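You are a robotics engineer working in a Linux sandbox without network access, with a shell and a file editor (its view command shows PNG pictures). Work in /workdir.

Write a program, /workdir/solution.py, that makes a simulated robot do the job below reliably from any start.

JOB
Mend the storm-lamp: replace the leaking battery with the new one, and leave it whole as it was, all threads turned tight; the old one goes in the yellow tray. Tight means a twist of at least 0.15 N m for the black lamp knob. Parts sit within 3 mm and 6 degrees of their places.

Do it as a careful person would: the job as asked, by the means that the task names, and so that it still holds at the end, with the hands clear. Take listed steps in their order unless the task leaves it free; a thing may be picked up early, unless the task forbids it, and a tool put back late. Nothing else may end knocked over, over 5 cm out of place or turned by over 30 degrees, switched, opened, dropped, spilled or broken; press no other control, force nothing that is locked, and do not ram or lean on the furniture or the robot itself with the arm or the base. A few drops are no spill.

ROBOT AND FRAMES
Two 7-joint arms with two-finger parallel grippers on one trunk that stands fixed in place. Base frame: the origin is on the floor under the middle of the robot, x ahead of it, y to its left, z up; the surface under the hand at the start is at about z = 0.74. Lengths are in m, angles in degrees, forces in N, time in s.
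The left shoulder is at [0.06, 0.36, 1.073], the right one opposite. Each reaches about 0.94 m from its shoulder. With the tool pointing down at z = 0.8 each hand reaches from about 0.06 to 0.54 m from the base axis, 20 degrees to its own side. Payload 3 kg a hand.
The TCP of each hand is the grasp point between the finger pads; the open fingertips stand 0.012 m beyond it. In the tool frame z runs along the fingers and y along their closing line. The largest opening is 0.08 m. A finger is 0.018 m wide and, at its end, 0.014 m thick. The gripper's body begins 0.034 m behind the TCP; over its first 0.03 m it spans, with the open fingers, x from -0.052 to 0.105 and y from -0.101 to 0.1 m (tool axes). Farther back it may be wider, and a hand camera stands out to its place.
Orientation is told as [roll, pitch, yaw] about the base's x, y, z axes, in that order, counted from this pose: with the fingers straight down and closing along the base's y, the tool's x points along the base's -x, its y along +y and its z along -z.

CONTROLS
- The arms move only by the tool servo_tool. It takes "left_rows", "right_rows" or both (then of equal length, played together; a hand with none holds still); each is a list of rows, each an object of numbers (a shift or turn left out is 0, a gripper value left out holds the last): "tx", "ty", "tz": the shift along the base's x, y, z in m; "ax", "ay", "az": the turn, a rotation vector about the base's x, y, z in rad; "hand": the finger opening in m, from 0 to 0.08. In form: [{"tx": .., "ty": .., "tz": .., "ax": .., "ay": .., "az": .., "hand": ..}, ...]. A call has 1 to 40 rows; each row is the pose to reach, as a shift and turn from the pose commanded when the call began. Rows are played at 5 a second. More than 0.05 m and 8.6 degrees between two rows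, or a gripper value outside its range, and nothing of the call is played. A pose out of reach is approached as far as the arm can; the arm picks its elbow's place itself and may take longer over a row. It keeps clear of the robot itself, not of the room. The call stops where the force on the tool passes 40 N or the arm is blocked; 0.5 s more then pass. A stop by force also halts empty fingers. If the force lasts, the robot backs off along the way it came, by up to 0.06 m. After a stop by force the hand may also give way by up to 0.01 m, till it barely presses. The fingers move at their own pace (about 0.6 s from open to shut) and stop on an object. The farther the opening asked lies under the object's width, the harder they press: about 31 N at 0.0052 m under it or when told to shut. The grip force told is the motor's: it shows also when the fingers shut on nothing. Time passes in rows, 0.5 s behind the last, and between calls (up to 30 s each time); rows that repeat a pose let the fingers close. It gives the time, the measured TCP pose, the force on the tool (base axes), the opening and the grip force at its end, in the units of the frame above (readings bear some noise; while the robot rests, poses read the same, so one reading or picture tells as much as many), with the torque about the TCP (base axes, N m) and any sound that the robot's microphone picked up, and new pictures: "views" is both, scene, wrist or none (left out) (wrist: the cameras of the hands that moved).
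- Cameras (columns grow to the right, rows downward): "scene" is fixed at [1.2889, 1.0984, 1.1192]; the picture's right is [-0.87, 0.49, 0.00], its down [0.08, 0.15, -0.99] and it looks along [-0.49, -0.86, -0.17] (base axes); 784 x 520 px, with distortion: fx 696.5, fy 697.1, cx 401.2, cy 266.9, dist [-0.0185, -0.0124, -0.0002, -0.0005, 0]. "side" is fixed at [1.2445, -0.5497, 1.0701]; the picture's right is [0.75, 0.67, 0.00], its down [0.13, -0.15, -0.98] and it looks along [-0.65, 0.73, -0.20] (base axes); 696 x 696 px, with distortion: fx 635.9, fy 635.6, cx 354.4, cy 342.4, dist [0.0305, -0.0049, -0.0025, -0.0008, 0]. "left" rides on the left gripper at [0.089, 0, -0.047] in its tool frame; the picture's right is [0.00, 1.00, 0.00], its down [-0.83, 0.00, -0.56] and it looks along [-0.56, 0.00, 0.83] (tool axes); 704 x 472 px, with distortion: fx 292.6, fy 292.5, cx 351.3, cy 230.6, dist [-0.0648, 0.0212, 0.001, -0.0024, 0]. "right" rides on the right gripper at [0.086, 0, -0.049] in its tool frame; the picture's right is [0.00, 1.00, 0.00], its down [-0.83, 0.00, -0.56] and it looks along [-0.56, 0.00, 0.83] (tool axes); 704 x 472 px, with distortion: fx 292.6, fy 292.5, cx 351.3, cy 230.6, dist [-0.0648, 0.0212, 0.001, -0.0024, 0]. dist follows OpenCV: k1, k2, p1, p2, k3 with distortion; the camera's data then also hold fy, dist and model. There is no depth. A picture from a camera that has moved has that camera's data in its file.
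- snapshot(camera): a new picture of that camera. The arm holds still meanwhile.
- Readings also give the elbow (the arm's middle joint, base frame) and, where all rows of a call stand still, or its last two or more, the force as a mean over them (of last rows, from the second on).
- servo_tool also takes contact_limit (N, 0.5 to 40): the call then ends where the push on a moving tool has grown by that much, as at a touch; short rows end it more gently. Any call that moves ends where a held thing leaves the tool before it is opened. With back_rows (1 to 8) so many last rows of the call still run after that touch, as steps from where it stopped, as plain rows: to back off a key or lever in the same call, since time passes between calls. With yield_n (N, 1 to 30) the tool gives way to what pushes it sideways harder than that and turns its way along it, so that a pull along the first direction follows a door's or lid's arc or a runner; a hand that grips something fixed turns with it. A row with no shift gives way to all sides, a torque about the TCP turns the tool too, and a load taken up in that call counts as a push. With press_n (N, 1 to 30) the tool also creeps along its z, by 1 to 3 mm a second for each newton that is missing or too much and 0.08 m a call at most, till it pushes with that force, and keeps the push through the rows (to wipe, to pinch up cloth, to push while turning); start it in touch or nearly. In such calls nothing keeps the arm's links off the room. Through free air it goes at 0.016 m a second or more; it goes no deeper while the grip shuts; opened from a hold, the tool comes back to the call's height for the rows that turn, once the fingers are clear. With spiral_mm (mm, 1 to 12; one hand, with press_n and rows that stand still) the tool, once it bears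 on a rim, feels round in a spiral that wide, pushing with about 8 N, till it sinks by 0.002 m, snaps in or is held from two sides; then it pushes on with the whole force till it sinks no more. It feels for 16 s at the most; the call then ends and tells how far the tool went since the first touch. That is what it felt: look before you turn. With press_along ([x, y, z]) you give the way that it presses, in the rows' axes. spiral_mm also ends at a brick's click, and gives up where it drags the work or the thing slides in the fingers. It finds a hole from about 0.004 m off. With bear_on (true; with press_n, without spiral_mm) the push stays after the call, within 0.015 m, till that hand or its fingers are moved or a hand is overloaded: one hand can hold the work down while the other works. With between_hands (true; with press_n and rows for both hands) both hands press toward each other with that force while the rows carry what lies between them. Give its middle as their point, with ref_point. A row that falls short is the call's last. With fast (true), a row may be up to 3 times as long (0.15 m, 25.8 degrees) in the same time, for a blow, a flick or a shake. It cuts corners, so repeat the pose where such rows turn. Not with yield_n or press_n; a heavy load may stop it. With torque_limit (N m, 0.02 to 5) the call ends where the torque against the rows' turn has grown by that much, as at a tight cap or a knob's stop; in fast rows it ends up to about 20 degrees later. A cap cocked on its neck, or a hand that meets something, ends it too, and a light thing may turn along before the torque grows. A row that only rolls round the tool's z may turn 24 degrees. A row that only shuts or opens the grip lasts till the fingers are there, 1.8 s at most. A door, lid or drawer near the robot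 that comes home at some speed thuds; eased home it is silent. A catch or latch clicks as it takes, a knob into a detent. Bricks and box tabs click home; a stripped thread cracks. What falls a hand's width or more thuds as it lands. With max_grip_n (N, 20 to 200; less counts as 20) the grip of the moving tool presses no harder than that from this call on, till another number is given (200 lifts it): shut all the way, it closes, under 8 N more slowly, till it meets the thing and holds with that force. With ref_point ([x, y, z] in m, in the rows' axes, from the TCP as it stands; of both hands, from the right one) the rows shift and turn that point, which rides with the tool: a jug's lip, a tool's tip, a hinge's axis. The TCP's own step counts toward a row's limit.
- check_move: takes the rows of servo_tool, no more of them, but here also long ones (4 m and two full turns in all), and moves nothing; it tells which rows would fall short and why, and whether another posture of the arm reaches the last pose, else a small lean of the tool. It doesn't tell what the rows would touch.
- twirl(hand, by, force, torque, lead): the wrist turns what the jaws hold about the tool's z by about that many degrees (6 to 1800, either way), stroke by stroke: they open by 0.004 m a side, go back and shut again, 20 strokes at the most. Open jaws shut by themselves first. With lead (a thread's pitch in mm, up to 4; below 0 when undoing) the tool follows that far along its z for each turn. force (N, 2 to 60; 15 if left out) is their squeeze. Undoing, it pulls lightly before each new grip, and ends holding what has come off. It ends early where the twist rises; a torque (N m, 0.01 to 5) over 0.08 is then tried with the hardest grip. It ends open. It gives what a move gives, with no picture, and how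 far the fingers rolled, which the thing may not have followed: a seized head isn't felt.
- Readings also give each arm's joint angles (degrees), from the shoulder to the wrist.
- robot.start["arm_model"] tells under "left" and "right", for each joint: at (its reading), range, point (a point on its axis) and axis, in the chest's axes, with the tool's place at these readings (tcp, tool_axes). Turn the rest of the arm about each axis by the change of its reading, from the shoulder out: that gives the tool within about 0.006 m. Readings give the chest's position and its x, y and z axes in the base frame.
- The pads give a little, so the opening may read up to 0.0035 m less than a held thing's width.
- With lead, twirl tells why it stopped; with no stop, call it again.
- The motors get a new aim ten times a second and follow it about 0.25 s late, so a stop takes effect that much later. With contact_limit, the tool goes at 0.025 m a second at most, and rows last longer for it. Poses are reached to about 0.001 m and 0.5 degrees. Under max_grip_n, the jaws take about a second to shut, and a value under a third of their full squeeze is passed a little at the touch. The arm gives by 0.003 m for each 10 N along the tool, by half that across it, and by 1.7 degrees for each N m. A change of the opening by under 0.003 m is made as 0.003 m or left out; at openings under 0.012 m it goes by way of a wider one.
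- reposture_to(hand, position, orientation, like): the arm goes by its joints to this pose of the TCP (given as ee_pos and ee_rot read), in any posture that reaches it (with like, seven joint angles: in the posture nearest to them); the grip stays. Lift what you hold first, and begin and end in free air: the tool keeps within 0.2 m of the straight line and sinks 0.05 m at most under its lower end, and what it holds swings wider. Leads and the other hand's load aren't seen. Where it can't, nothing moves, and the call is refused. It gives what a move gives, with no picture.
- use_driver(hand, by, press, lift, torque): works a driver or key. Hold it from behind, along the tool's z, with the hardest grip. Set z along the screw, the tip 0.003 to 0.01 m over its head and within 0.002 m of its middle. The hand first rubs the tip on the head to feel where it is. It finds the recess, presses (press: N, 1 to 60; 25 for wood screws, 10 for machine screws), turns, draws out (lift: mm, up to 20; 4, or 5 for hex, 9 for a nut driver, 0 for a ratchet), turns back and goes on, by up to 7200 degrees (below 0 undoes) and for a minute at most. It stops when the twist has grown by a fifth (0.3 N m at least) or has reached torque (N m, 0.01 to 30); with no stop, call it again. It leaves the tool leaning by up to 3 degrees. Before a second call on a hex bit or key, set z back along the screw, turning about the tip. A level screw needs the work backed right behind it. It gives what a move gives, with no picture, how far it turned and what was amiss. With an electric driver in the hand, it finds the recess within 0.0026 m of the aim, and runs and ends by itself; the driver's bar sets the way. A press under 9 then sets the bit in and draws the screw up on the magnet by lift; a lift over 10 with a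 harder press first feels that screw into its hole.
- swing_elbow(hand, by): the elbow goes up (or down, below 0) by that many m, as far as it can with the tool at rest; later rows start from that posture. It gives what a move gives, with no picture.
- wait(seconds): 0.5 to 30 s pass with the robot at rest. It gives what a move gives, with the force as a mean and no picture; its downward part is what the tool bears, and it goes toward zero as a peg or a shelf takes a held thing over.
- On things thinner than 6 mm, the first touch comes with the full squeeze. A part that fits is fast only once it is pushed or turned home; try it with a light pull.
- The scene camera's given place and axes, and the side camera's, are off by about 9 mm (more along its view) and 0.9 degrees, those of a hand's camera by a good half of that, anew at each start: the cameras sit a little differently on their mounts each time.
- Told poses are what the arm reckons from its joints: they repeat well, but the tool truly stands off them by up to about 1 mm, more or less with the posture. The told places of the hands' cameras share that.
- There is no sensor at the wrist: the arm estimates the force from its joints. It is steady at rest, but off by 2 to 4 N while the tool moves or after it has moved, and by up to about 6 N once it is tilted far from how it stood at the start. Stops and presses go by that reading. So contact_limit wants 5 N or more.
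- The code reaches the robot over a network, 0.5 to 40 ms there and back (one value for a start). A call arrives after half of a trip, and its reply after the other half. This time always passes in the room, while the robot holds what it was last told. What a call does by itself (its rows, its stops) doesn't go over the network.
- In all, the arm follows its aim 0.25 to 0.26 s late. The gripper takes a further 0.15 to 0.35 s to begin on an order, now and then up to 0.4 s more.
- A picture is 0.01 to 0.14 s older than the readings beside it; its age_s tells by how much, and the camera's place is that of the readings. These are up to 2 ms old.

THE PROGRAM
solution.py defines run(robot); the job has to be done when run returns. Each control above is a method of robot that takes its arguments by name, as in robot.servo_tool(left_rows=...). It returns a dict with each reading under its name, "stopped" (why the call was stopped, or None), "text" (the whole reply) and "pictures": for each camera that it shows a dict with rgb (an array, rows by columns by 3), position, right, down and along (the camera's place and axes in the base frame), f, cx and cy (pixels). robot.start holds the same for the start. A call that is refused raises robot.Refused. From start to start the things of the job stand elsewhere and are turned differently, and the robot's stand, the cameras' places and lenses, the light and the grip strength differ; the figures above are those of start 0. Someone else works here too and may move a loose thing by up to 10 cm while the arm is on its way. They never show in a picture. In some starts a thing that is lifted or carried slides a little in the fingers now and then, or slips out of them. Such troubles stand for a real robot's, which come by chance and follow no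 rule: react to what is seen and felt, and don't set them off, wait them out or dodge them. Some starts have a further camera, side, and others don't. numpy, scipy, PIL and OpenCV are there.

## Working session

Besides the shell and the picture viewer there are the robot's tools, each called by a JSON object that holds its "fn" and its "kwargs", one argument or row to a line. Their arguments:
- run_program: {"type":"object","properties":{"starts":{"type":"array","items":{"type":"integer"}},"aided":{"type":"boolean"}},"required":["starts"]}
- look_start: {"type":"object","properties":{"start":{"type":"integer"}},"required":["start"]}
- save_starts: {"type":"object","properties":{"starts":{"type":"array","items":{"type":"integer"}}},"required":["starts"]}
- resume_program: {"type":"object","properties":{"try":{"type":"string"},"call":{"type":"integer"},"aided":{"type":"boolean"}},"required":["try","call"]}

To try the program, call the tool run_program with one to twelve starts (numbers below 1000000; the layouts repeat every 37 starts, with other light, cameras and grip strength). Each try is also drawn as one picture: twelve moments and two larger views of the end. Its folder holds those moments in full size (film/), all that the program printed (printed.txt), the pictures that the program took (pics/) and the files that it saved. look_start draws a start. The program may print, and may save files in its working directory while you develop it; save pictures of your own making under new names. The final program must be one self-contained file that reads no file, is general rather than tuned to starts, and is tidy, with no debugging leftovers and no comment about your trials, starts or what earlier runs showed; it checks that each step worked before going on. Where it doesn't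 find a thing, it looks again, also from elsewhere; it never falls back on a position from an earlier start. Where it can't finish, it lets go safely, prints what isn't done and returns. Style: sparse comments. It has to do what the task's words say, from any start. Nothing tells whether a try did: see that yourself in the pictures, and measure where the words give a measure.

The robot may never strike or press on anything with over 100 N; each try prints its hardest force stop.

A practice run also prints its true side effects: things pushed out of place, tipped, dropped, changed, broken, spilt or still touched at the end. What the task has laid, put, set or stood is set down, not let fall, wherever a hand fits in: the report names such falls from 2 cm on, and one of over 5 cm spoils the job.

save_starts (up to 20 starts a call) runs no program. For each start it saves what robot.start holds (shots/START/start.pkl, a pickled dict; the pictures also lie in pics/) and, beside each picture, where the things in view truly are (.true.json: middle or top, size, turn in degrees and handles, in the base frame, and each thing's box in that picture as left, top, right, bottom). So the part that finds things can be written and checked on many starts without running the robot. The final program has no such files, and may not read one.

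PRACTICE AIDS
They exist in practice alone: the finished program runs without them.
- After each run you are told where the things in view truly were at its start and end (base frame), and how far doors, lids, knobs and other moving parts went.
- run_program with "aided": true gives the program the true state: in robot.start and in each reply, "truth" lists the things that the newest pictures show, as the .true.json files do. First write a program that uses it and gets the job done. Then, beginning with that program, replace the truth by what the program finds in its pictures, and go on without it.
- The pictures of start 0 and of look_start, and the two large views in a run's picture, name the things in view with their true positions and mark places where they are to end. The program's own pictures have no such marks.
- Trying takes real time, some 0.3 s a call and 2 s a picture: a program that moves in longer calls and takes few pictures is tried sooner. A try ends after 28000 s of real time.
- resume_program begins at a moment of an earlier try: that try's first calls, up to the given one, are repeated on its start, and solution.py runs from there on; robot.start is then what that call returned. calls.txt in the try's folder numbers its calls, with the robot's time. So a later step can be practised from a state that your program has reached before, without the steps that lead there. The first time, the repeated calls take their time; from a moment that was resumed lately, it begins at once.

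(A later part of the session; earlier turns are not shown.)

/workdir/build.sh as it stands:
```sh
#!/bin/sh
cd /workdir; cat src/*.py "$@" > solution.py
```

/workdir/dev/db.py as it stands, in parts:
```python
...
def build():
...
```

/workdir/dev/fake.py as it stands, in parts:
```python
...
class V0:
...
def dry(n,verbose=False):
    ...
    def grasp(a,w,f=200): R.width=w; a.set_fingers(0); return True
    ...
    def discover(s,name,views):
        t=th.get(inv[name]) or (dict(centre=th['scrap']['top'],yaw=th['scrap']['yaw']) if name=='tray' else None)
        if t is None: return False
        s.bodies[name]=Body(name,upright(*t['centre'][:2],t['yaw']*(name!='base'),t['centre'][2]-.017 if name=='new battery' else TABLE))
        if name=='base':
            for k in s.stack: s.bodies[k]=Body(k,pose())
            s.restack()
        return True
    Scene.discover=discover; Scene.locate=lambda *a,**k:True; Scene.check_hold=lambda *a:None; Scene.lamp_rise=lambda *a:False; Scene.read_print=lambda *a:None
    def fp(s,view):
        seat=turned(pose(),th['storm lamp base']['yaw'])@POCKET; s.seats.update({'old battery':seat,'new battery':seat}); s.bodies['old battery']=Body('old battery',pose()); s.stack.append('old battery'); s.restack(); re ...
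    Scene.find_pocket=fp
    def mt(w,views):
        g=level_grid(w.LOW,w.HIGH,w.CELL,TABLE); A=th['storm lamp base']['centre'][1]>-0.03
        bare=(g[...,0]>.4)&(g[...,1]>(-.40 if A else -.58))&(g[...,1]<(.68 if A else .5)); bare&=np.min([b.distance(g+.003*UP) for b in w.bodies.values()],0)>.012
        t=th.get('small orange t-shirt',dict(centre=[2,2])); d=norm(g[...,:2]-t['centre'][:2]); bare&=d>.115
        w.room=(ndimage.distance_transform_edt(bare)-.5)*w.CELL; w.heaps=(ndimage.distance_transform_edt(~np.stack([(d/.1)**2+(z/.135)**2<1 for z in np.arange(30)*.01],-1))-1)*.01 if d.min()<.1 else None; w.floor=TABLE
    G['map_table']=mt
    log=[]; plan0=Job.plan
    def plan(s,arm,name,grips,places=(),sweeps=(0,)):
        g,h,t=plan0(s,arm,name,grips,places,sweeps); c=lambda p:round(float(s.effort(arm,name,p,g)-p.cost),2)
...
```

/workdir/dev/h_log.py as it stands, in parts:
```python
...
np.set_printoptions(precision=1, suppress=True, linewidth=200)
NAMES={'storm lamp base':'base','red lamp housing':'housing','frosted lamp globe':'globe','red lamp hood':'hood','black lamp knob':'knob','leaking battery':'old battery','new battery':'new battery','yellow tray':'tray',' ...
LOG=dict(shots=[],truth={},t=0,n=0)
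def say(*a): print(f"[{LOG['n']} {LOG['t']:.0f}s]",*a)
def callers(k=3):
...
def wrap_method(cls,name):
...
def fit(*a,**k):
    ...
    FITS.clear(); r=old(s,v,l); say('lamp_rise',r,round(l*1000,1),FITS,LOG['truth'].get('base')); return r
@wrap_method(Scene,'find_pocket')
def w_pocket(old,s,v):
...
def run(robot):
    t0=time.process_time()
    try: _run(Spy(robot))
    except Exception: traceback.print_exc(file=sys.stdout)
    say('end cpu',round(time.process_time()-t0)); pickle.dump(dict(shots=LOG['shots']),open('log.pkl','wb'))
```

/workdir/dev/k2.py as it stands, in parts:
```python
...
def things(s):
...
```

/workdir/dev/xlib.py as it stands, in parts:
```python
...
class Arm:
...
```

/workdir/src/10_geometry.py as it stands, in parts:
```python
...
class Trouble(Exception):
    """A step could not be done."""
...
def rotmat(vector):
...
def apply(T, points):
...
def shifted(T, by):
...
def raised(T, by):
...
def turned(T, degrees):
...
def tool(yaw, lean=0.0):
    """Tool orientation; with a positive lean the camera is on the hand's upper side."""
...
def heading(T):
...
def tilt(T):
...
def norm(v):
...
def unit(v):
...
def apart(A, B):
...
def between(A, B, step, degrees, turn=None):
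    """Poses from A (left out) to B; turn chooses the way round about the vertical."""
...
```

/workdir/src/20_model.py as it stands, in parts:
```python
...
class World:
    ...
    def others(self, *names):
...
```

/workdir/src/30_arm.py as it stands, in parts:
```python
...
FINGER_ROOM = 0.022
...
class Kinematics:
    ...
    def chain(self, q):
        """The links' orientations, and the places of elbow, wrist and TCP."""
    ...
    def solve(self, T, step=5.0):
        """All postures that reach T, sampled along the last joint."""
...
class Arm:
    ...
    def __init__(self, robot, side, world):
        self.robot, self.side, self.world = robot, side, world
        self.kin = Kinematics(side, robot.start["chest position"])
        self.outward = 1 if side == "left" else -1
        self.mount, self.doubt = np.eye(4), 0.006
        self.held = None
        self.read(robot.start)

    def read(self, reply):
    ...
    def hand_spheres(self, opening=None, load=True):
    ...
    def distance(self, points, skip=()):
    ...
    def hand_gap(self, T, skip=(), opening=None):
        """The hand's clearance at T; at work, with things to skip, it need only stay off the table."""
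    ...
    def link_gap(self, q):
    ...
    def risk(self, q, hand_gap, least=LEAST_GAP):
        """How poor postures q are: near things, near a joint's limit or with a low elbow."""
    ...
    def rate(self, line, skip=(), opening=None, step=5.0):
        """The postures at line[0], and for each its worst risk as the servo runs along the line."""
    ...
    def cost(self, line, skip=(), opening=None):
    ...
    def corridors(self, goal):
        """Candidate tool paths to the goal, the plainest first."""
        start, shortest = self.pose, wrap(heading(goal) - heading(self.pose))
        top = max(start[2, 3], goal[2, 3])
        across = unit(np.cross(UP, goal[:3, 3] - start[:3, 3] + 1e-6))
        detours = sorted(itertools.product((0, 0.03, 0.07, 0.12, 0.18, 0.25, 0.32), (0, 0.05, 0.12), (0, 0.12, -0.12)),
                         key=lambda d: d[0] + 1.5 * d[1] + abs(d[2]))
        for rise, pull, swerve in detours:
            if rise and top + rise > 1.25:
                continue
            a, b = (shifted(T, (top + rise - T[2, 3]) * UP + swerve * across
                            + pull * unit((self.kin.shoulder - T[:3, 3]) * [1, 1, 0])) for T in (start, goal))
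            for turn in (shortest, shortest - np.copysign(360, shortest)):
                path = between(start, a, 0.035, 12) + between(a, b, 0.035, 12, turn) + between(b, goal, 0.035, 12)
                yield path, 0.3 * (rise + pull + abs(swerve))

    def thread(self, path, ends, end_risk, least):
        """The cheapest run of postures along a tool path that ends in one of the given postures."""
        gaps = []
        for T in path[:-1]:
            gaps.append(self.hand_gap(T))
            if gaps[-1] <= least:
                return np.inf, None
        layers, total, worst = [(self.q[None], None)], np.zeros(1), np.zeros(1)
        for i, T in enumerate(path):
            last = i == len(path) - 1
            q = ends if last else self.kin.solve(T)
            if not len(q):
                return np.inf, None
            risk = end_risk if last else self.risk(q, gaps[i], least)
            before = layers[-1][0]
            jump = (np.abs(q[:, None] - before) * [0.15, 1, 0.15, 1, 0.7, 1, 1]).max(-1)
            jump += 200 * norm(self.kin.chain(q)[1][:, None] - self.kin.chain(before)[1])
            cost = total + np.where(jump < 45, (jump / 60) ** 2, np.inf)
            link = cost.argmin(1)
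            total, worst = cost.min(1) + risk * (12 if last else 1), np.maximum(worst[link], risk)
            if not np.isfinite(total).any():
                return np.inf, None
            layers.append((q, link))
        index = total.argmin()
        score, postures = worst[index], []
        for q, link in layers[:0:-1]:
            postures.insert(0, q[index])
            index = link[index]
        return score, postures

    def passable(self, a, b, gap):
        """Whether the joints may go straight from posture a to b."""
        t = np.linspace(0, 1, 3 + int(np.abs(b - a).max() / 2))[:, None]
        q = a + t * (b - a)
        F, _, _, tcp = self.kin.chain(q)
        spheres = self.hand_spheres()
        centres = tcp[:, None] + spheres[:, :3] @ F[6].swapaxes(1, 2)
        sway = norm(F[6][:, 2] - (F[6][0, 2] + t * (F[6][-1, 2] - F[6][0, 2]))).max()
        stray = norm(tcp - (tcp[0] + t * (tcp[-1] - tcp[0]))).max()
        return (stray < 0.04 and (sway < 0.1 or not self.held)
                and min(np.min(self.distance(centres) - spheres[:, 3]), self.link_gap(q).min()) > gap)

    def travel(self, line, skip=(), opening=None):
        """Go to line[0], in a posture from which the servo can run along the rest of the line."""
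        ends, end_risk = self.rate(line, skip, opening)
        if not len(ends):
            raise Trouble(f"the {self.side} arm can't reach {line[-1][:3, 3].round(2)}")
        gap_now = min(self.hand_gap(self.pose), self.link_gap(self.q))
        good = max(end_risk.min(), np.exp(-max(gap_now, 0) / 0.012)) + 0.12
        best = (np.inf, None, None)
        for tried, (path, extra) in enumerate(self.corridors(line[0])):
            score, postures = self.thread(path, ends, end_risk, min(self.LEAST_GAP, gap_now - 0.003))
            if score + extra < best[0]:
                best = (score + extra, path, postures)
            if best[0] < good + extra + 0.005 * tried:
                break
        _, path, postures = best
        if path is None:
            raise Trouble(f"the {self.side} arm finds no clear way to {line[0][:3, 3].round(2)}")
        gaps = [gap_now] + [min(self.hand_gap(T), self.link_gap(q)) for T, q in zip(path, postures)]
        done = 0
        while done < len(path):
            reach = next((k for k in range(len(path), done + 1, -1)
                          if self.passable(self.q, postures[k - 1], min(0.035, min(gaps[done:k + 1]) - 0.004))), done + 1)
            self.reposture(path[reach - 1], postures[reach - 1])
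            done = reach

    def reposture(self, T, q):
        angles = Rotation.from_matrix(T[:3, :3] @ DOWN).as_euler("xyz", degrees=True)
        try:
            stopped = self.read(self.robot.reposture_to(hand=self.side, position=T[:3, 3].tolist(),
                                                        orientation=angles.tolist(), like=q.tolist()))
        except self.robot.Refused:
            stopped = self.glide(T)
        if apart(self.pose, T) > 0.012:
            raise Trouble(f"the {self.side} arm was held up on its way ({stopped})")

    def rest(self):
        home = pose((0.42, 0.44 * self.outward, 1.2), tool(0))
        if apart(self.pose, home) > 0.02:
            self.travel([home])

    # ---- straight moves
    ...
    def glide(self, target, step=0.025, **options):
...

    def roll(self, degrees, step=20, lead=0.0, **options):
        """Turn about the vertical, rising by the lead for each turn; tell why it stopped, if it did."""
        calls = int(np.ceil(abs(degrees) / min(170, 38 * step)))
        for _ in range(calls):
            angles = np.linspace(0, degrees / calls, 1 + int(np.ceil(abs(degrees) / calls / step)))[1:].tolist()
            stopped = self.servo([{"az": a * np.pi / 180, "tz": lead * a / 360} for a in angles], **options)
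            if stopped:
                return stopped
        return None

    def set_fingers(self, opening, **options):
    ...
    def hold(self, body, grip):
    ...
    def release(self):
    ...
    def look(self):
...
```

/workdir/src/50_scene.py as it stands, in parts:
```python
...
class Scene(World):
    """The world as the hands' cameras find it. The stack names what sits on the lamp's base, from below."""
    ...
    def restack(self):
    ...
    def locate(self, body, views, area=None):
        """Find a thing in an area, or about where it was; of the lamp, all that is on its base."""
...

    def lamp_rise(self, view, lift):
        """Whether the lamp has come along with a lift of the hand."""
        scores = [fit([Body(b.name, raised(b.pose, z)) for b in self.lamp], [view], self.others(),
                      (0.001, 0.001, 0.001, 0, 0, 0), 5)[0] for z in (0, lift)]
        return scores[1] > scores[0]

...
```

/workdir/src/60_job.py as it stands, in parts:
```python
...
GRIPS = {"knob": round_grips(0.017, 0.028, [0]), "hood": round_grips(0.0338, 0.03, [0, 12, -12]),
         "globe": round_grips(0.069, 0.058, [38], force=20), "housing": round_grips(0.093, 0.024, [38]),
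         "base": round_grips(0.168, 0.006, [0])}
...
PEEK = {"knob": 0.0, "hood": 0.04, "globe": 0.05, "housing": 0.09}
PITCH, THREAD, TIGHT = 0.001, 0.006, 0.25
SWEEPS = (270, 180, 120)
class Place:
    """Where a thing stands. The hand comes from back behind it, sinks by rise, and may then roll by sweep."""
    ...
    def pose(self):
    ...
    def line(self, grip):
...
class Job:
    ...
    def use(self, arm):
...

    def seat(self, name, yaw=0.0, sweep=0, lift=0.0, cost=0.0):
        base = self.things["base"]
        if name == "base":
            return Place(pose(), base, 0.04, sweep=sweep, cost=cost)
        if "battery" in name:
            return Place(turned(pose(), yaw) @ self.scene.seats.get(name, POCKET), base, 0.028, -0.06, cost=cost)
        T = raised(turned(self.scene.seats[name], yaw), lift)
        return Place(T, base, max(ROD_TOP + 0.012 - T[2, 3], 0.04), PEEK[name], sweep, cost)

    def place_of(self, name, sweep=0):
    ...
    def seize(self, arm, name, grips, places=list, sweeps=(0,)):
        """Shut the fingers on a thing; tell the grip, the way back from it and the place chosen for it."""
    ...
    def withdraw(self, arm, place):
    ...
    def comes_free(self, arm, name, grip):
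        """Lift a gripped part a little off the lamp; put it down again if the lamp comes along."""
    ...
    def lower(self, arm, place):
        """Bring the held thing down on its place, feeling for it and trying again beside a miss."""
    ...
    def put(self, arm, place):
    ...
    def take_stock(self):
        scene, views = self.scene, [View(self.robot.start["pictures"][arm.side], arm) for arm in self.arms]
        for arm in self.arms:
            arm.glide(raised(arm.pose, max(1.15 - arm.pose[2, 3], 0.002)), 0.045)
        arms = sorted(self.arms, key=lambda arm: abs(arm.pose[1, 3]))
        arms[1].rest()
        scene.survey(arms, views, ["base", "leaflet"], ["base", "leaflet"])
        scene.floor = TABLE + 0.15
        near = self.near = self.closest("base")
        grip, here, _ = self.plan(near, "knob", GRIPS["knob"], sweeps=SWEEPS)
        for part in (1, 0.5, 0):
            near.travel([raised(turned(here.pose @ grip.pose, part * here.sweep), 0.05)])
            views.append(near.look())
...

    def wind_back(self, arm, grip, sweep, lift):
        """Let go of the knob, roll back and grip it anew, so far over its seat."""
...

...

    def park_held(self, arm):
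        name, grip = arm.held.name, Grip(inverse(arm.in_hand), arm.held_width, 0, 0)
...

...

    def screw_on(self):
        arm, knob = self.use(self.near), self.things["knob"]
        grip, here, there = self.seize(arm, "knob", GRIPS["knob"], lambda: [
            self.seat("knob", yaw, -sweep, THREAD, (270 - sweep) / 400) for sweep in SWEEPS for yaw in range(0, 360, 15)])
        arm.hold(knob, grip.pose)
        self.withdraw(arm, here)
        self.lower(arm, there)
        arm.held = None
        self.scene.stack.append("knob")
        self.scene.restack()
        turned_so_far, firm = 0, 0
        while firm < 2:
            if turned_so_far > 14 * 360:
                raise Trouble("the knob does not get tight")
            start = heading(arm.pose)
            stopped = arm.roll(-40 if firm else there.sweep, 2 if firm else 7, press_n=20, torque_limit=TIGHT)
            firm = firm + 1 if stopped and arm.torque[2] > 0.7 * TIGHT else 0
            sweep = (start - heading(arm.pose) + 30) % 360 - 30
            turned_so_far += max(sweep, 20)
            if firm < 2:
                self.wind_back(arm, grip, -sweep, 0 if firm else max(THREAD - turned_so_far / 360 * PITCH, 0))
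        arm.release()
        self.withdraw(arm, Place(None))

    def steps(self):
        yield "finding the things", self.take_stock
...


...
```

```bash
cd /workdir && python - <<'EOF'
import re
def sub(f,a,b):
    s=open(f).read(); assert s.count(a)==1,(f,a,s.count(a)); open(f,'w').write(s.replace(a,b))
A,S,J='src/30_arm.py','src/50_scene.py','src/60_job.py'
sub(A,'''        if path is None:
            raise Trouble(f"the {self.side} arm finds no clear way to {line[0][:3, 3].round(2)}")
''','''        if path is None and min(apart(self.pose, self.home), apart(line[0], self.home)) > 0.02:
            self.rest()
            return self.travel(line, skip, opening)
        if path is None:
            raise Trouble(f"the {self.side} arm finds no clear way to {line[0][:3, 3].round(2)}")
''')
sub(A,'''        home = pose((0.42, 0.44 * self.outward, 1.2), tool(0))
        if apart(self.pose, home) > 0.02:
            self.travel([home])
''','''        if apart(self.pose, self.home) > 0.02:
            self.travel([self.home])

    def eased(self, T):
        """T, or T leaning away from the shoulder if the arm is much more at ease so."""
        axis = unit(np.cross(T[:3, 3] - self.kin.shoulder, UP))
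        options = {lean: pose(T[:3, 3], rotmat(np.radians(lean) * axis) @ T[:3, :3]) for lean in (0, 8, 16, 30)}
        return options[min(options, key=lambda lean: lean / 50 + self.cost([options[lean]]))]
''')
sub(A,'''        self.mount, self.doubt''','''        self.home = pose((0.42, 0.44 * self.outward, 1.2), tool(0))
        self.mount, self.doubt''')
sub(A,'''    def roll(self, degrees, step=20, lead=0.0, **options):
        """Turn about the vertical, rising by the lead for each turn; tell why it stopped, if it did."""''','''    def roll(self, degrees, step=20, **options):
        """Turn about the vertical; tell why it stopped, if it did."""''')
sub(A,'''[{"az": a * np.pi / 180, "tz": lead * a / 360} for a in angles]''','''[{"az": a * np.pi / 180} for a in angles]''')
sub(S,'''    def lamp_rise(self''','''    def knob_lift(self, view):
        """Find the lamp anew, and tell how far the knob stands over its seat."""
        knob = self.bodies["knob"]
        if not self.locate(knob, [view]):
            raise Trouble("the lamp is not under the hand")
        fit([knob], [view], self.others(), (0, 0, 0.004, 0, 0, 0), 8)
        lift = knob.pose[2, 3] - TABLE - SEATS["knob"][2, 3]
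        self.seats["knob"] = raised(SEATS["knob"], lift)
        self.restack()
        return lift

    def lamp_rise(self''')
sub(J,'''        T = raised(turned(self.scene.seats[name], yaw), lift)
        return Place(T, base, max(ROD_TOP + 0.012 - T[2, 3], 0.04), PEEK[name], sweep, cost)
''','''        T = turned(self.scene.seats[name], yaw)
        return Place(T, base, max(ROD_TOP + 0.012 - T[2, 3], 0.019), PEEK[name], sweep, cost)
''')
sub(J,'''def seat(self, name, yaw=0.0, sweep=0, lift=0.0, cost=0.0):''','''def seat(self, name, yaw=0.0, sweep=0, cost=0.0):''')
sub(J,'''            near.travel([raised(turned(here.pose @ grip.pose, part * here.sweep), 0.05)])''','''            near.travel([near.eased(raised(turned(here.pose @ grip.pose, part * here.sweep), 0.05))])''')
s=open(J).read()
a=s.index('    def wind_back('); b=s.index('    def park_held(')
s=s[:a]+'''    def wind_back(self, arm, grip, sweep):
        """Let go of the knob, roll back and grip it anew; tell how far it stands over its seat."""
        arm.set_fingers(grip.width + FINGER_ROOM)
        arm.roll(-sweep)
        lift = self.scene.knob_lift(arm.look())
        arm.glide(pose(apply(self.things["knob"].pose, grip.pose[:3, 3]), tool(heading(arm.pose))))
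        if not arm.grasp(grip.width):
            raise Trouble("the knob is not between the fingers")
        return lift

    def unscrew(self):
        """The hand presses down as it turns, or the lamp would turn along or rock."""
        arm, lift = self.use(self.near), 0.0
        grip, here, _ = self.seize(arm, "knob", GRIPS["knob"], sweeps=SWEEPS)
        for stroke in range(MOST_TURNS * 360 // here.sweep):
            if lift < PITCH / 2:
                arm.roll(here.sweep, 8, press_n=min(20 + 5 * stroke, 30))
            else:
                arm.roll(here.sweep, 15, press_n=10)
            if (lift > THREAD - PITCH / 2 or stroke * here.sweep > 8 * 360) and self.comes_free(arm, "knob", grip):
                return self.withdraw(arm, Place(None, rise=0.012))
            lift = self.wind_back(arm, grip, here.sweep)
        raise Trouble("the knob does not come off")

'''+s[b:]
a=s.index('    def screw_on('); b=s.index('    def steps(')
s=s[:a]+'''    def screw_on(self):
        arm, knob = self.use(self.near), self.things["knob"]
        self.scene.seats["knob"] = raised(SEATS["knob"], THREAD)
        grip, here, there = self.seize(arm, "knob", GRIPS["knob"], lambda: [
            self.seat("knob", yaw, -sweep, (270 - sweep) / 400) for sweep in SWEEPS for yaw in range(0, 360, 15)])
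        arm.hold(knob, grip.pose)
        self.withdraw(arm, here)
        self.lower(arm, there)
        arm.held = None
        self.scene.stack.append("knob")
        self.scene.restack()
        lift, firm = THREAD, 0
        for _ in range(MOST_TURNS * 360 // -there.sweep):
            start, near_seat = heading(arm.pose), lift < 1.5 * PITCH
            stopped = arm.roll(-40 if firm else there.sweep, 2 if firm else 6 if near_seat else 15,
                               press_n=20 if near_seat else 10, torque_limit=TIGHT)
            firm = firm + 1 if near_seat and stopped and arm.torque[2] > 0.7 * TIGHT else 0
            if firm == 2:
                arm.release()
                return self.withdraw(arm, Place(None, rise=0.025))
            lift = self.wind_back(arm, grip, 30 - (start - heading(arm.pose) + 30) % 360)
        raise Trouble("the knob does not get tight")

'''+s[b:]
s=s.replace('PITCH, THREAD, TIGHT = 0.001, 0.006, 0.25','PITCH, THREAD, MOST_TURNS, TIGHT = 0.001, 0.006, 14, 0.25')
open(J,'w').write(s)
H='dev/h_log.py'
sub(H,'''def say(*a): print(f"[{LOG['n']} {LOG['t']:.0f}s]",*a)''','''OUT=open('log.txt','w'); _print=print
def say(*a): _print(f"[{LOG['n']} {LOG['t']:.0f}s]",*a,file=OUT,flush=True)
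def tell(*a): say(*a); _print(f"[{LOG['n']} {LOG['t']:.0f}s]",*a)
def print(*a): say('==',*a); LOG['title']=a''')
sub(H,'''    except Exception: traceback.print_exc(file=sys.stdout)
    say('end cpu',''','''    except Exception as e: traceback.print_exc(file=OUT); tell('FAIL',LOG.get('title'),repr(e))
    tell('end cpu',''')
sub(H,'''@wrap_method(Scene,'find_pocket')''','''@wrap_method(Scene,'knob_lift')
def w_lift(old,s,v):
    r=old(s,v); k,b=LOG['truth'].get('knob'),LOG['truth'].get('base'); say('lift %.2f'%(r*1000),k and (k['centre'][2],k['yaw']),b and (b['yaw'],b['tilt'])); return r
@wrap_method(Scene,'find_pocket')''')
F='dev/fake.py'
sub(F,'''Scene.read_print=lambda *a:None''','''Scene.read_print=lambda *a:None
    lifts=iter([.002,.004,.006,.006,.003,.001]+[0]*50)
    def kl(s,v):
        l=next(lifts); s.seats['knob']=raised(SEATS['knob'],l); s.restack(); return l
    Scene.knob_lift=kl''')
sub('dev/db.py','''    put(0,'battery board\'''','''    for s,y,yaw in((10,-.15,-95),(15,-.1,-80),(24,-.2,-100),(28,-.05,-90),(30,-.12,-84),(31,-.2,-76),(32,-.1,-104),(35,-.18,-90)): put(s,'storm lamp leaflet',1.0,y,yaw)
    put(0,'battery board\'''')
EOF
cd dev && python db.py && (python fake.py 2 5 13 25 12 2>&1 | cut -c1-250 > f_a.txt & python fake.py 11 34 19 10 31 2>&1 | cut -c1-250 > f_b.txt; wait; cat f_a.txt f_b.txt)
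```

```text
2 ok 306 calls 16 s [2, 1, 0, 0, 0, 0, 1, 2, 3, 1, 1, 1, 3] [] 
      kno270:0.63 kno270:0.63 hoo:0.06>0.04 glo:0.12>0.07 hou:0.22>0.01 bas120:0.44 old:0.24>0.13 old*:0.1>0.55 new:0.1>0.28 new:0.13>0.24 bas-120:0.44 hou:0.03>0.33 glo:0.04>0.15 hoo:0.02>0.31 kno:0.05>0.33
5 FAIL putting the new battery in: the left arm finds no clear way to [0.42 0.44 1.2 ] 198 calls 10 s [1, 1, 0, 1, 1, 1, 1, 1] [] 
      kno270:0.42 kno270:0.42 hoo:0.06>0.19 glo:0.1>0.05 hou:0.2>0.14 bas140:0.24 old:0.29>0.12 old*:0.09>0.66 new:0.58>0.15 new:0.12>0.29
13 ok 309 calls 18 s [2, 1, 0, 1, 1, 1, 0, 3, 3, 1, 3, 1, 1] [] 
      kno270:0.39 kno270:0.39 hoo:0.01>0.0 glo:0.08>0.05 hou:0.18>0.01 bas-30:0.21 old:0.1>0.55 old*:0.07>0.45 new:0.26>0.38 new:0.55>0.1 bas30:0.21 hou:0.03>0.2 glo:0.04>0.09 hoo:0.02>0.01 kno:0.05>0.08
25 ok 275 calls 16 s [3, 2, 0, 0, 0, 0, 0, 1, 1, 1, 1, 1, 4] [] 
      kno270:0.68 kno270:0.68 hoo:0.06>0.02 glo:0.12>0.06 hou:0.22>0.08 old:0.18>0.06 old*:0.1>0.5 new:0.1>0.1 new:0.06>0.18 hou:0.07>0.22 glo:0.04>0.17 hoo:0.02>0.41 kno:0.03>0.39
12 ok 311 calls 12 s [2, 1, 0, 1, 0, 1, 1, 2, 2, 0, 0, 1, 1] [] 
      kno270:0.53 kno270:0.53 hoo:0.16>0.01 glo:0.11>0.02 hou:0.22>0.05 bas60:0.35 old:0.15>0.06 old*:0.08>0.52 new:0.38>0.08 new:0.06>0.15 bas-60:0.35 hou:0.05>0.23 glo:0.03>0.11 hoo:0.02>0.16 kno:0.11>0.23
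11 ok 309 calls 19 s [3, 1, 0, 1, 1, 2, 1, 4, 4, 0, 1, 1, 1] [] 
      kno270:0.45 kno270:0.45 hoo:0.09>0.07 glo:0.1>0.04 hou:0.21>1.39+ bas-180:0.27 old:0.17>0.14 old*:0.07>0.56 new:0.3>0.17 new:0.14>0.17 bas-180:0.27 hou:1.39>0.21 glo:0.04>0.11 hoo:0.02>0.09 kno:0.1>0.15
34 ok 307 calls 13 s [2, 1, 0, 1, 0, 1, 1, 2, 3, 0, 0, 1, 1] [] 
      kno270:0.49 kno270:0.49 hoo:0.12>0.09 glo:0.11>0.09 hou:0.21>0.14+ bas100:0.31 old:0.22>0.15 old*:0.09>0.69 new:0.59>0.12 new:0.15>0.22 bas-100:0.31 hou:0.06>0.22 glo:0.11>0.11 hoo:0.08>0.15 kno:0.08>0.19
19 ok 297 calls 17 s [2, 1, 0, 1, 0, 0, 1, 2, 4, 1, 1, 1, 2] [] 
      kno270:0.59 kno270:0.59 hoo:0.25>0.05 glo:0.11>0.08 hou:0.22>0.05 bas60:0.41 old:0.13>0.14 old*:0.12>0.57 new:0.66>0.1 new:0.51>0.13 bas-60:0.41 hou:0.04>0.22 glo:0.03>0.13 hoo:0.04>0.25 kno:0.09>0.29
10 ok 309 calls 10 s [1, 1, 0, 1, 0, 0, 1, 2, 2, 1, 0, 1, 1] [] 
      kno270:0.4 kno270:0.4 hoo:0.03>0.01 glo:0.09>0.01 hou:0.19>0.02 bas-50:0.22 old:0.09>0.14 old*:0.07>0.44 new:0.63>0.06 new:0.14>0.09 bas50:0.22 hou:0.03>0.23 glo:0.03>0.13 hoo:0.02>0.05 kno:0.03>0.11
31 ok 276 calls 10 s [1, 1, 0, 1, 1, 1, 0, 2, 2, 1, 1, 1, 1] [] 
      kno270:0.39 kno270:0.39 hoo:0.01>0.05 glo:0.08>0.01 hou:0.18>0.15 old:0.08>0.08 old*:0.03>0.47 new:0.17>0.01 new:0.08>0.08 hou:0.03>0.18 glo:0.03>0.08 hoo:0.06>0.01 kno:0.04>0.08
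```

```bash
cd /workdir && python - <<'EOF'
def sub(f,a,b):
    s=open(f).read(); assert s.count(a)==1,(f,a,s.count(a)); open(f,'w').write(s.replace(a,b))
A='src/30_arm.py'
s=open(A).read(); a=s.index('        detours = sorted('); b=s.index('    def thread(')
s=s[:a]+'''        detours = itertools.product((0, 0.03, 0.07, 0.12, 0.18, 0.25, 0.32), (0, 0.05, 0.12), (0, 0.12, -0.12), (False, True))
        for extra, rise, pull, swerve, plumb in sorted((0.3 * (d[0] + 1.5 * d[1] + abs(d[2])) + 0.06 * d[3], *d) for d in detours):
            if rise and top + rise > 1.25:
                continue
            a, b = (shifted(pose(T[:3, 3], tool(heading(T))) if plumb else T, (top + rise - T[2, 3]) * UP + swerve * across
                            + pull * unit((self.kin.shoulder - T[:3, 3]) * [1, 1, 0])) for T in (start, goal))
            for turn in (turn for turn in shortest + np.array([0, 360, -360]) if abs(turn) < 420):
                yield between(start, a, 0.035, 12) + between(a, b, 0.035, 12, turn) + between(b, goal, 0.035, 12), extra

'''+s[b:]
open(A,'w').write(s)
EOF
cd dev && (python fake.py 5 13 0 3 4 6 8 9 14 15 16 17 18 2>&1 | cut -c1-250 > f_a.txt & python fake.py 20 21 22 23 24 26 27 28 29 30 32 33 35 36 1 2>&1 | cut -c1-250 > f_b.txt; wait; cat f_a.txt f_b.txt | grep -v '^   '; cat f_a.txt f_b.txt | grep -o '[a-z*]*[-0-9]*:[0-9.>]*+' )
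```

```text
5 FAIL putting the new battery in: the left arm finds no clear way to [0.42 0.44 1.2 ] 198 calls 14 s [1, 1, 0, 1, 1, 1, 1, 1] [] 
13 ok 307 calls 15 s [2, 1, 0, 1, 1, 1, 1, 3, 3, 1, 1, 1, 1] [] 
0 ok 308 calls 12 s [1, 1, 0, 1, 1, 1, 1, 2, 2, 1, 1, 1, 1] [] 
3 ok 282 calls 12 s [1, 1, 0, 1, 0, 1, 0, 2, 2, 1, 0, 1, 1] [] 
4 ok 279 calls 11 s [1, 1, 0, 1, 1, 1, 0, 2, 2, 0, 1, 1, 1] [] 
6 ok 331 calls 17 s [2, 1, 0, 1, 0, 1, 1, 3, 5, 1, 1, 1, 1] [] 
8 ok 271 calls 14 s [2, 1, 0, 1, 0, 1, 0, 3, 3, 0, 1, 1, 1] [] 
9 ok 287 calls 13 s [2, 1, 0, 1, 0, 1, 0, 2, 4, 0, 1, 1, 1] [] 
14 ok 299 calls 13 s [2, 1, 0, 1, 0, 1, 1, 2, 3, 0, 0, 1, 1] [] 
15 ok 297 calls 11 s [1, 1, 0, 1, 0, 1, 1, 2, 1, 1, 0, 1, 1] [] 
16 ok 309 calls 13 s [2, 1, 0, 1, 0, 1, 1, 2, 3, 1, 0, 1, 1] [] 
17 ok 303 calls 20 s [3, 1, 0, 1, 0, 1, 1, 5, 5, 1, 1, 1, 1] [] 
18 ok 301 calls 11 s [1, 1, 0, 1, 1, 1, 1, 2, 2, 1, 0, 1, 1] [] 
20 ok 300 calls 13 s [1, 1, 0, 1, 1, 1, 1, 2, 3, 1, 0, 1, 1] [] 
21 ok 304 calls 14 s [1, 1, 0, 1, 1, 2, 1, 2, 3, 1, 0, 1, 1] [] 
22 ok 303 calls 14 s [2, 1, 0, 1, 1, 1, 1, 3, 3, 1, 1, 1, 1] [] 
23 ok 277 calls 10 s [1, 1, 0, 1, 1, 1, 0, 2, 1, 1, 0, 1, 1] [] 
24 ok 295 calls 10 s [1, 1, 0, 1, 0, 1, 1, 2, 1, 1, 1, 1, 1] [] 
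26 ok 299 calls 16 s [2, 1, 0, 0, 0, 1, 0, 3, 4, 1, 0, 1, 1] [] 
27 ok 305 calls 17 s [3, 1, 0, 0, 0, 1, 1, 3, 4, 1, 0, 1, 0] [] 
28 ok 275 calls 10 s [1, 1, 0, 1, 1, 1, 0, 2, 1, 1, 1, 1, 1] [] 
29 ok 308 calls 11 s [1, 1, 0, 1, 1, 1, 1, 2, 2, 0, 1, 1, 1] [] 
30 ok 286 calls 10 s [1, 1, 0, 1, 0, 1, 0, 2, 1, 1, 0, 1, 1] [] 
32 ok 293 calls 10 s [1, 1, 0, 1, 0, 1, 0, 2, 1, 1, 1, 1, 1] [] 
33 ok 285 calls 13 s [2, 1, 0, 1, 0, 1, 0, 3, 3, 1, 0, 1, 1] [] 
35 ok 296 calls 10 s [1, 1, 0, 1, 0, 1, 1, 2, 1, 1, 0, 1, 1] [] 
36 ok 285 calls 11 s [1, 1, 0, 1, 0, 1, 0, 2, 2, 1, 1, 1, 1] [] 
1 ok 309 calls 15 s [3, 1, 0, 1, 1, 1, 1, 3, 3, 1, 0, 1, 1] [] 
```

```bash
cd /workdir/dev && cat > d1.py <<'EOF'
from fake import *
n=int(sys.argv[1])
t0=Arm.travel
def travel(a,line,skip=(),opening=None):
    try: return t0(a,line,skip,opening)
    except Trouble as e:
        print(e); print('now',a.pose[:3,3],heading(a.pose),tilt(a.pose),a.q,'gap',a.hand_gap(a.pose),a.link_gap(a.q))
        for k,(path,extra) in enumerate(a.corridors(line[0])):
            if k in (0,30,60):
                print(k,extra); before=a.q[None]
                for T in path:
                    q=a.kin.solve(T); r=a.risk(q,a.hand_gap(T))
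                    jump=(np.abs(q[:, None] - before) * [0.15, 1, 0.15, 1, 0.7, 1, 1]).max(-1)+200 * norm(a.kin.chain(q)[1][:, None] - a.kin.chain(before)[1])
                    ok=(jump.min(1)<45)&np.isfinite(r); print('  ',T[:3,3],round(heading(T)),round(tilt(T)),round(a.hand_gap(T),3),len(q),ok.sum(),jump.min().round(),q[ok][:1],q[ok][-1:])
                    before=q[ok]
                    if not ok.any(): break
        sys.exit()
Arm.travel=travel
dry(n)
EOF
python d1.py 5 2>&1 | cut -c1-220 | head -60
```

```text
the left arm finds no clear way to [0.42 0.44 1.2 ]
now [0.5  0.02 0.83] -1.4033418597069755e-14 145.0 [ 73.    38.3  -18.04 118.22 108.31 -19.93 -52.03] gap 0.04099671714654199 0.08585114164576321
0 0.0
   [0.5  0.02 0.86] 0 145 0.046 49 8 16.0 [[ 80.86  37.82 -32.08 110.6  147.68 -19.09 -93.  ]] [[ 61.53  32.51  -6.07 118.02 108.22 -26.95 -58.  ]]
   [0.5  0.02 0.89] 0 145 0.051 42 7 10.0 [[  82.05   34.31  -35.27  109.55  155.    -22.15 -103.  ]] [[ 64.73  29.28 -10.88 115.   121.68 -27.54 -73.  ]]
   [0.5  0.02 0.93] 0 145 0.055 33 4 9.0 [[  82.69   30.73  -36.93  108.65  157.48  -25.62 -108.  ]] [[ 73.88  27.7  -23.9  110.81 140.92 -27.63 -93.  ]]
   [0.5  0.02 0.96] 0 145 0.06 25 0 136.0 [] []
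30 0.058499999999999996
   [0.48 0.02 0.86] 0 145 0.058 49 8 12.0 [[ 83.52  37.32 -32.68 113.31 144.53 -18.46 -88.  ]] [[ 62.64  31.7   -5.61 120.97 104.89 -27.28 -53.  ]]
   [0.47 0.02 0.89] 0 145 0.075 43 8 11.0 [[  89.69   34.44  -40.9   113.62  158.48  -20.5  -103.  ]] [[ 72.97  28.34 -16.59 119.68 121.13 -25.79 -68.  ]]
   [0.46 0.02 0.92] 0 145 0.092 40 4 10.0 [[ 89.02  27.83 -36.53 116.66 146.85 -24.64 -93.  ]] [[ 78.31  24.54 -22.16 119.36 130.53 -27.58 -78.  ]]
   [0.44 0.02 0.95] 0 145 0.103 28 0 55.0 [] []
60 0.096
   [0.51 0.02 0.86] 0 148 0.033 46 4 32.0 [[ 67.6   35.48 -18.1  109.1  137.51 -22.89 -88.  ]] [[ 57.64  33.66  -4.92 112.37 120.1  -26.53 -73.  ]]
   [0.52 0.02 0.89] 0 151 0.026 31 2 25.0 [[  64.98   33.83  -21.38  102.7   158.04  -27.32 -113.  ]] [[  62.05   33.14  -16.95  103.31  152.35  -27.86 -108.  ]]
   [0.53 0.03 0.92] 0 154 0.018 23 0 144.0 [] []
```

```bash
cd /workdir && python - <<'EOF'
A='src/30_arm.py'
s=open(A).read()
a=s.index('        detours = itertools'); b=s.index('    def thread(')
s=s[:a]+'''        detours = itertools.product((0, 0.03, 0.07, 0.12, 0.18, 0.25, 0.32), (0, 0.05, 0.12), (0, 0.12, -0.12))
        for extra, rise, pull, swerve in sorted((0.3 * (d[0] + 1.5 * d[1] + abs(d[2])), *d) for d in detours):
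            if rise and top + rise > 1.25:
                continue
            a, b = (shifted(T, (top + rise - T[2, 3]) * UP + swerve * across
                            + pull * unit((self.kin.shoulder - T[:3, 3]) * [1, 1, 0])) for T in (start, goal))
            for turn in (turn for turn in shortest + np.array([0, 360, -360]) if abs(turn) < 420):
                yield between(start, a, 0.035, 12) + between(a, b, 0.035, 12, turn) + between(b, goal, 0.035, 12), extra

'''+s[b:]
a=s.index('    def passable('); b=s.index('    def reposture(')
s=s[:a]+'''    def swing(self, goal):
        """For a straight move of the joints: its clearance, and whether the tool keeps near a straight way too."""
        t = np.linspace(0, 1, 3 + int(np.abs(goal - self.q).max() / 2))[:, None]
        q = self.q + t * (goal - self.q)
        F, _, _, tcp = self.kin.chain(q)
        spheres = self.hand_spheres()
        centres = tcp[:, None] + spheres[:, :3] @ F[6].swapaxes(1, 2)
        sway = norm(F[6][:, 2] - (F[6][0, 2] + t * (F[6][-1, 2] - F[6][0, 2]))).max()
        stray = norm(tcp - (tcp[0] + t * (tcp[-1] - tcp[0]))).max()
        return (min(np.min(self.distance(centres) - spheres[:, 3]), self.link_gap(q).min()),
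                stray < 0.04 and (sway < 0.1 or not self.held))

    def unwind(self):
        """Leave a posture from which no corridor leads on, by the joints alone, for a plain one high up."""
        places = (self.home[:3, 3], np.r_[self.pose[:2, 3], 1.1], (0.6, 0.1 * self.outward, 1.15))
        goals = np.vstack([self.kin.solve(pose(p, tool(yaw)), 30) for p in places for yaw in range(0, 360, 60)])
        goals = goals[self.risk(goals, 1.0) < 0.3]
        goal = max(goals, key=lambda q: min(self.swing(q)[0], 0.03) - 1e-5 * norm(q - self.q))
        if self.swing(goal)[0] > self.LEAST_GAP:
            for q in np.linspace(self.q, goal, 2 + int(np.abs(goal - self.q).max() / 25))[1:]:
                F, _, _, tcp = self.kin.chain(q)
                self.reposture(pose(tcp, F[6]), q)

    def route(self, goal, ends, end_risk):
        """The best run of poses and postures to the goal with their clearances, if there is one."""
        gap_now = min(self.hand_gap(self.pose), self.link_gap(self.q))
        good = max(end_risk.min(), np.exp(-max(gap_now, 0) / 0.012)) + 0.12
        best, route = np.inf, None
        for tried, (path, extra) in enumerate(self.corridors(goal)):
            score, postures = self.thread(path, ends, end_risk, min(self.LEAST_GAP, gap_now - 0.003))
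            if score + extra < best:
                gaps = [min(self.hand_gap(T), self.link_gap(q)) for T, q in zip(path, postures)]
                best, route = score + extra, (path, postures, [gap_now] + gaps)
            if best < good + extra + 0.005 * tried:
                break
        return route

    def travel(self, line, skip=(), opening=None):
        """Go to line[0], in a posture from which the servo can run along the rest of the line."""
        ends, end_risk = self.rate(line, skip, opening)
        if not len(ends):
            raise Trouble(f"the {self.side} arm can't reach {line[-1][:3, 3].round(2)}")
        route = self.route(line[0], ends, end_risk)
        if route is None:
            self.unwind()
            route = self.route(line[0], ends, end_risk)
        if route is None:
            raise Trouble(f"the {self.side} arm finds no clear way to {line[0][:3, 3].round(2)}")
        path, postures, gaps = route
        done = 0
        while done < len(path):
            for reach in range(len(path), done, -1):
                gap, straight = self.swing(postures[reach - 1])
                if straight and gap > min(0.035, min(gaps[done:reach + 1]) - 0.004):
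                    break
            self.reposture(path[reach - 1], postures[reach - 1])
            done = reach

'''+s[b:]
open(A,'w').write(s)
EOF
cd dev && (python fake.py 5 2>&1 | cut -c1-250 > f_a.txt & python fake.py 13 7 2>&1 | cut -c1-250 > f_b.txt; wait; cat f_a.txt f_b.txt); cd .. && ./build.sh dev/h_log.py
```

```text
5 ok 319 calls 14 s [1, 1, 1, 1, 1, 1, 1, 1, 4, 1, 1, 1, 1] [] 
      kno270:0.42 kno270:0.42 hoo:0.06>0.19 glo:0.1>0.05 hou:0.2>0.14 bas140:0.24 old:0.29>0.12 old*:0.09>0.66 new:0.58>0.15 new:0.12>0.29 bas-140:0.24 hou:0.06>0.22 glo:0.03>0.15 hoo:0.19>0.06 kno:0.33>0.12
13 ok 307 calls 16 s [2, 1, 0, 1, 1, 1, 1, 3, 4, 1, 1, 1, 1] [] 
      kno270:0.39 kno270:0.39 hoo:0.01>0.0 glo:0.08>0.05 hou:0.18>0.01 bas-30:0.21 old:0.1>0.55 old*:0.07>0.45 new:0.26>0.38 new:0.55>0.1 bas30:0.21 hou:0.03>0.2 glo:0.04>0.09 hoo:0.02>0.01 kno:0.05>0.08
7 ok 269 calls 10 s [1, 1, 0, 1, 1, 1, 0, 2, 1, 1, 0, 1, 1] [] 
      kno270:0.39 kno270:0.39 hoo:0.01>0.01 glo:0.08>0.03 hou:0.18>0.02 old:0.17>0.12 old*:0.05>0.47 new:0.16>0.01 new:0.12>0.12 hou:0.03>0.2 glo:0.04>0.08 hoo:0.02>0.01 kno:0.03>0.08
```

{"fn": "run_program", "kwargs": {
  "starts": [7,0],
  "aided": true
}}

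```text
start 7: the program ran to its end; ended at 330 s after 203 calls; force stops 0; side effects: sl knob is still touched; picture: runs/023_start7/film.png
truly, at the start (base frame, m): storm lamp base middle [0.691, -0.134, 0.831], turned -57.0 degrees; new battery middle [0.818, -0.343, 0.757], turned 2.0 degrees; red lamp housing middle [0.691, -0.134, 0.816], turned -57.0 degrees; frosted lamp globe middle [0.691, -0.134, 0.845], turned -57.0 degrees; red lamp hood middle [0.691, -0.134, 0.893], turned -57.0 degrees; black lamp knob middle [0.691, -0.134, 0.923], turned -57.0 degrees; scrap top [0.759, 0.115, 0.744], turned -100.0 degrees; battery board middle [0.761, -0.499, 0.744], turned -51.0 degrees
truly, at the end (base frame, m): storm lamp base middle [0.706, -0.127, 0.831], turned -34.0 degrees; new battery middle [0.818, -0.343, 0.757], turned 2.0 degrees; red lamp housing middle [0.706, -0.126, 0.816], turned -35.0 degrees; frosted lamp globe middle [0.706, -0.126, 0.845], turned -35.0 degrees; red lamp hood middle [0.705, -0.127, 0.893], turned -35.0 degrees; black lamp knob middle [0.706, -0.127, 0.929], turned 123.0 degrees; scrap top [0.759, 0.115, 0.744], turned -100.0 degrees; yellow tray middle [0.759, 0.115, 0.751], turned -100.0 degrees; storm lamp leaflet middle [0.99, -0.221, 0.873], turned -78.0 degrees; battery board middle [0.761, -0.499, 0.744], turned -51.0 degrees; small orange t-shirt middle [0.962, 0.196, 0.773], its own corners (two of the hem, then the upper outer ends) [[0.897, 0.19, 0.741], [0.945, 0.194, 0.741], [0.995, 0.096, 0.741], [0.908, 0.269, 0.741]], the middle of its top edge [1.042, 0.183, 0.742], 19% lying open
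[203 330s] FAIL ('unscrewing the knob',) Trouble('the knob does not come off')
[203 330s] end cpu 22

start 0: the program ran to its end; ended at 325 s after 204 calls; force stops 0; side effects: sl knob is still touched; picture: runs/023_start0/film.png
truly, at the start (base frame, m): storm lamp base middle [0.756, 0.13, 0.831], turned 61.0 degrees; new battery middle [0.736, 0.371, 0.762], turned 80.0 degrees; red lamp housing middle [0.756, 0.13, 0.816], turned 61.0 degrees; frosted lamp globe middle [0.756, 0.13, 0.845], turned 61.0 degrees; red lamp hood middle [0.756, 0.13, 0.893], turned 61.0 degrees; black lamp knob middle [0.756, 0.13, 0.923], turned 61.0 degrees; scrap top [0.764, -0.155, 0.744], turned 61.0 degrees; storm lamp leaflet middle [0.486, 0.135, 0.873], turned 95.0 degrees; small orange t-shirt middle [0.588, -0.246, 0.773], its own corners (two of the hem, then the upper outer ends) [[0.653, -0.24, 0.741], [0.605, -0.244, 0.741], [0.555, -0.146, 0.741], [0.642, -0.319, 0.741]], the middle of its top edge [0.508, -0.233, 0.742], 19% lying open; yellow tray middle [0.764, -0.155, 0.751], turned 61.0 degrees
truly, at the end (base frame, m): storm lamp base middle [0.764, 0.109, 0.831], turned 86.0 degrees; new battery middle [0.736, 0.371, 0.762], turned 80.0 degrees; red lamp housing middle [0.765, 0.109, 0.816], turned 86.0 degrees; frosted lamp globe middle [0.765, 0.109, 0.845], turned 87.0 degrees; red lamp hood middle [0.765, 0.108, 0.893], turned 87.0 degrees; black lamp knob middle [0.765, 0.108, 0.93], turned -138.0 degrees; scrap top [0.764, -0.155, 0.744], turned 61.0 degrees; storm lamp leaflet middle [0.486, 0.135, 0.873], turned 95.0 degrees; yellow tray middle [0.764, -0.155, 0.751], turned 61.0 degrees; battery board middle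 [0.79, 0.397, 0.744], turned 95.0 degrees; small orange t-shirt middle [0.588, -0.246, 0.773], its own corners (two of the hem, then the upper outer ends) [[0.653, -0.24, 0.741], [0.605, -0.244, 0.741], [0.555, -0.146, 0.741], [0.642, -0.319, 0.741]], the middle of its top edge [0.508, -0.233, 0.742], 19% lying open
[204 325s] FAIL ('unscrewing the knob',) Trouble('the knob does not come off')
[204 325s] end cpu 24
```

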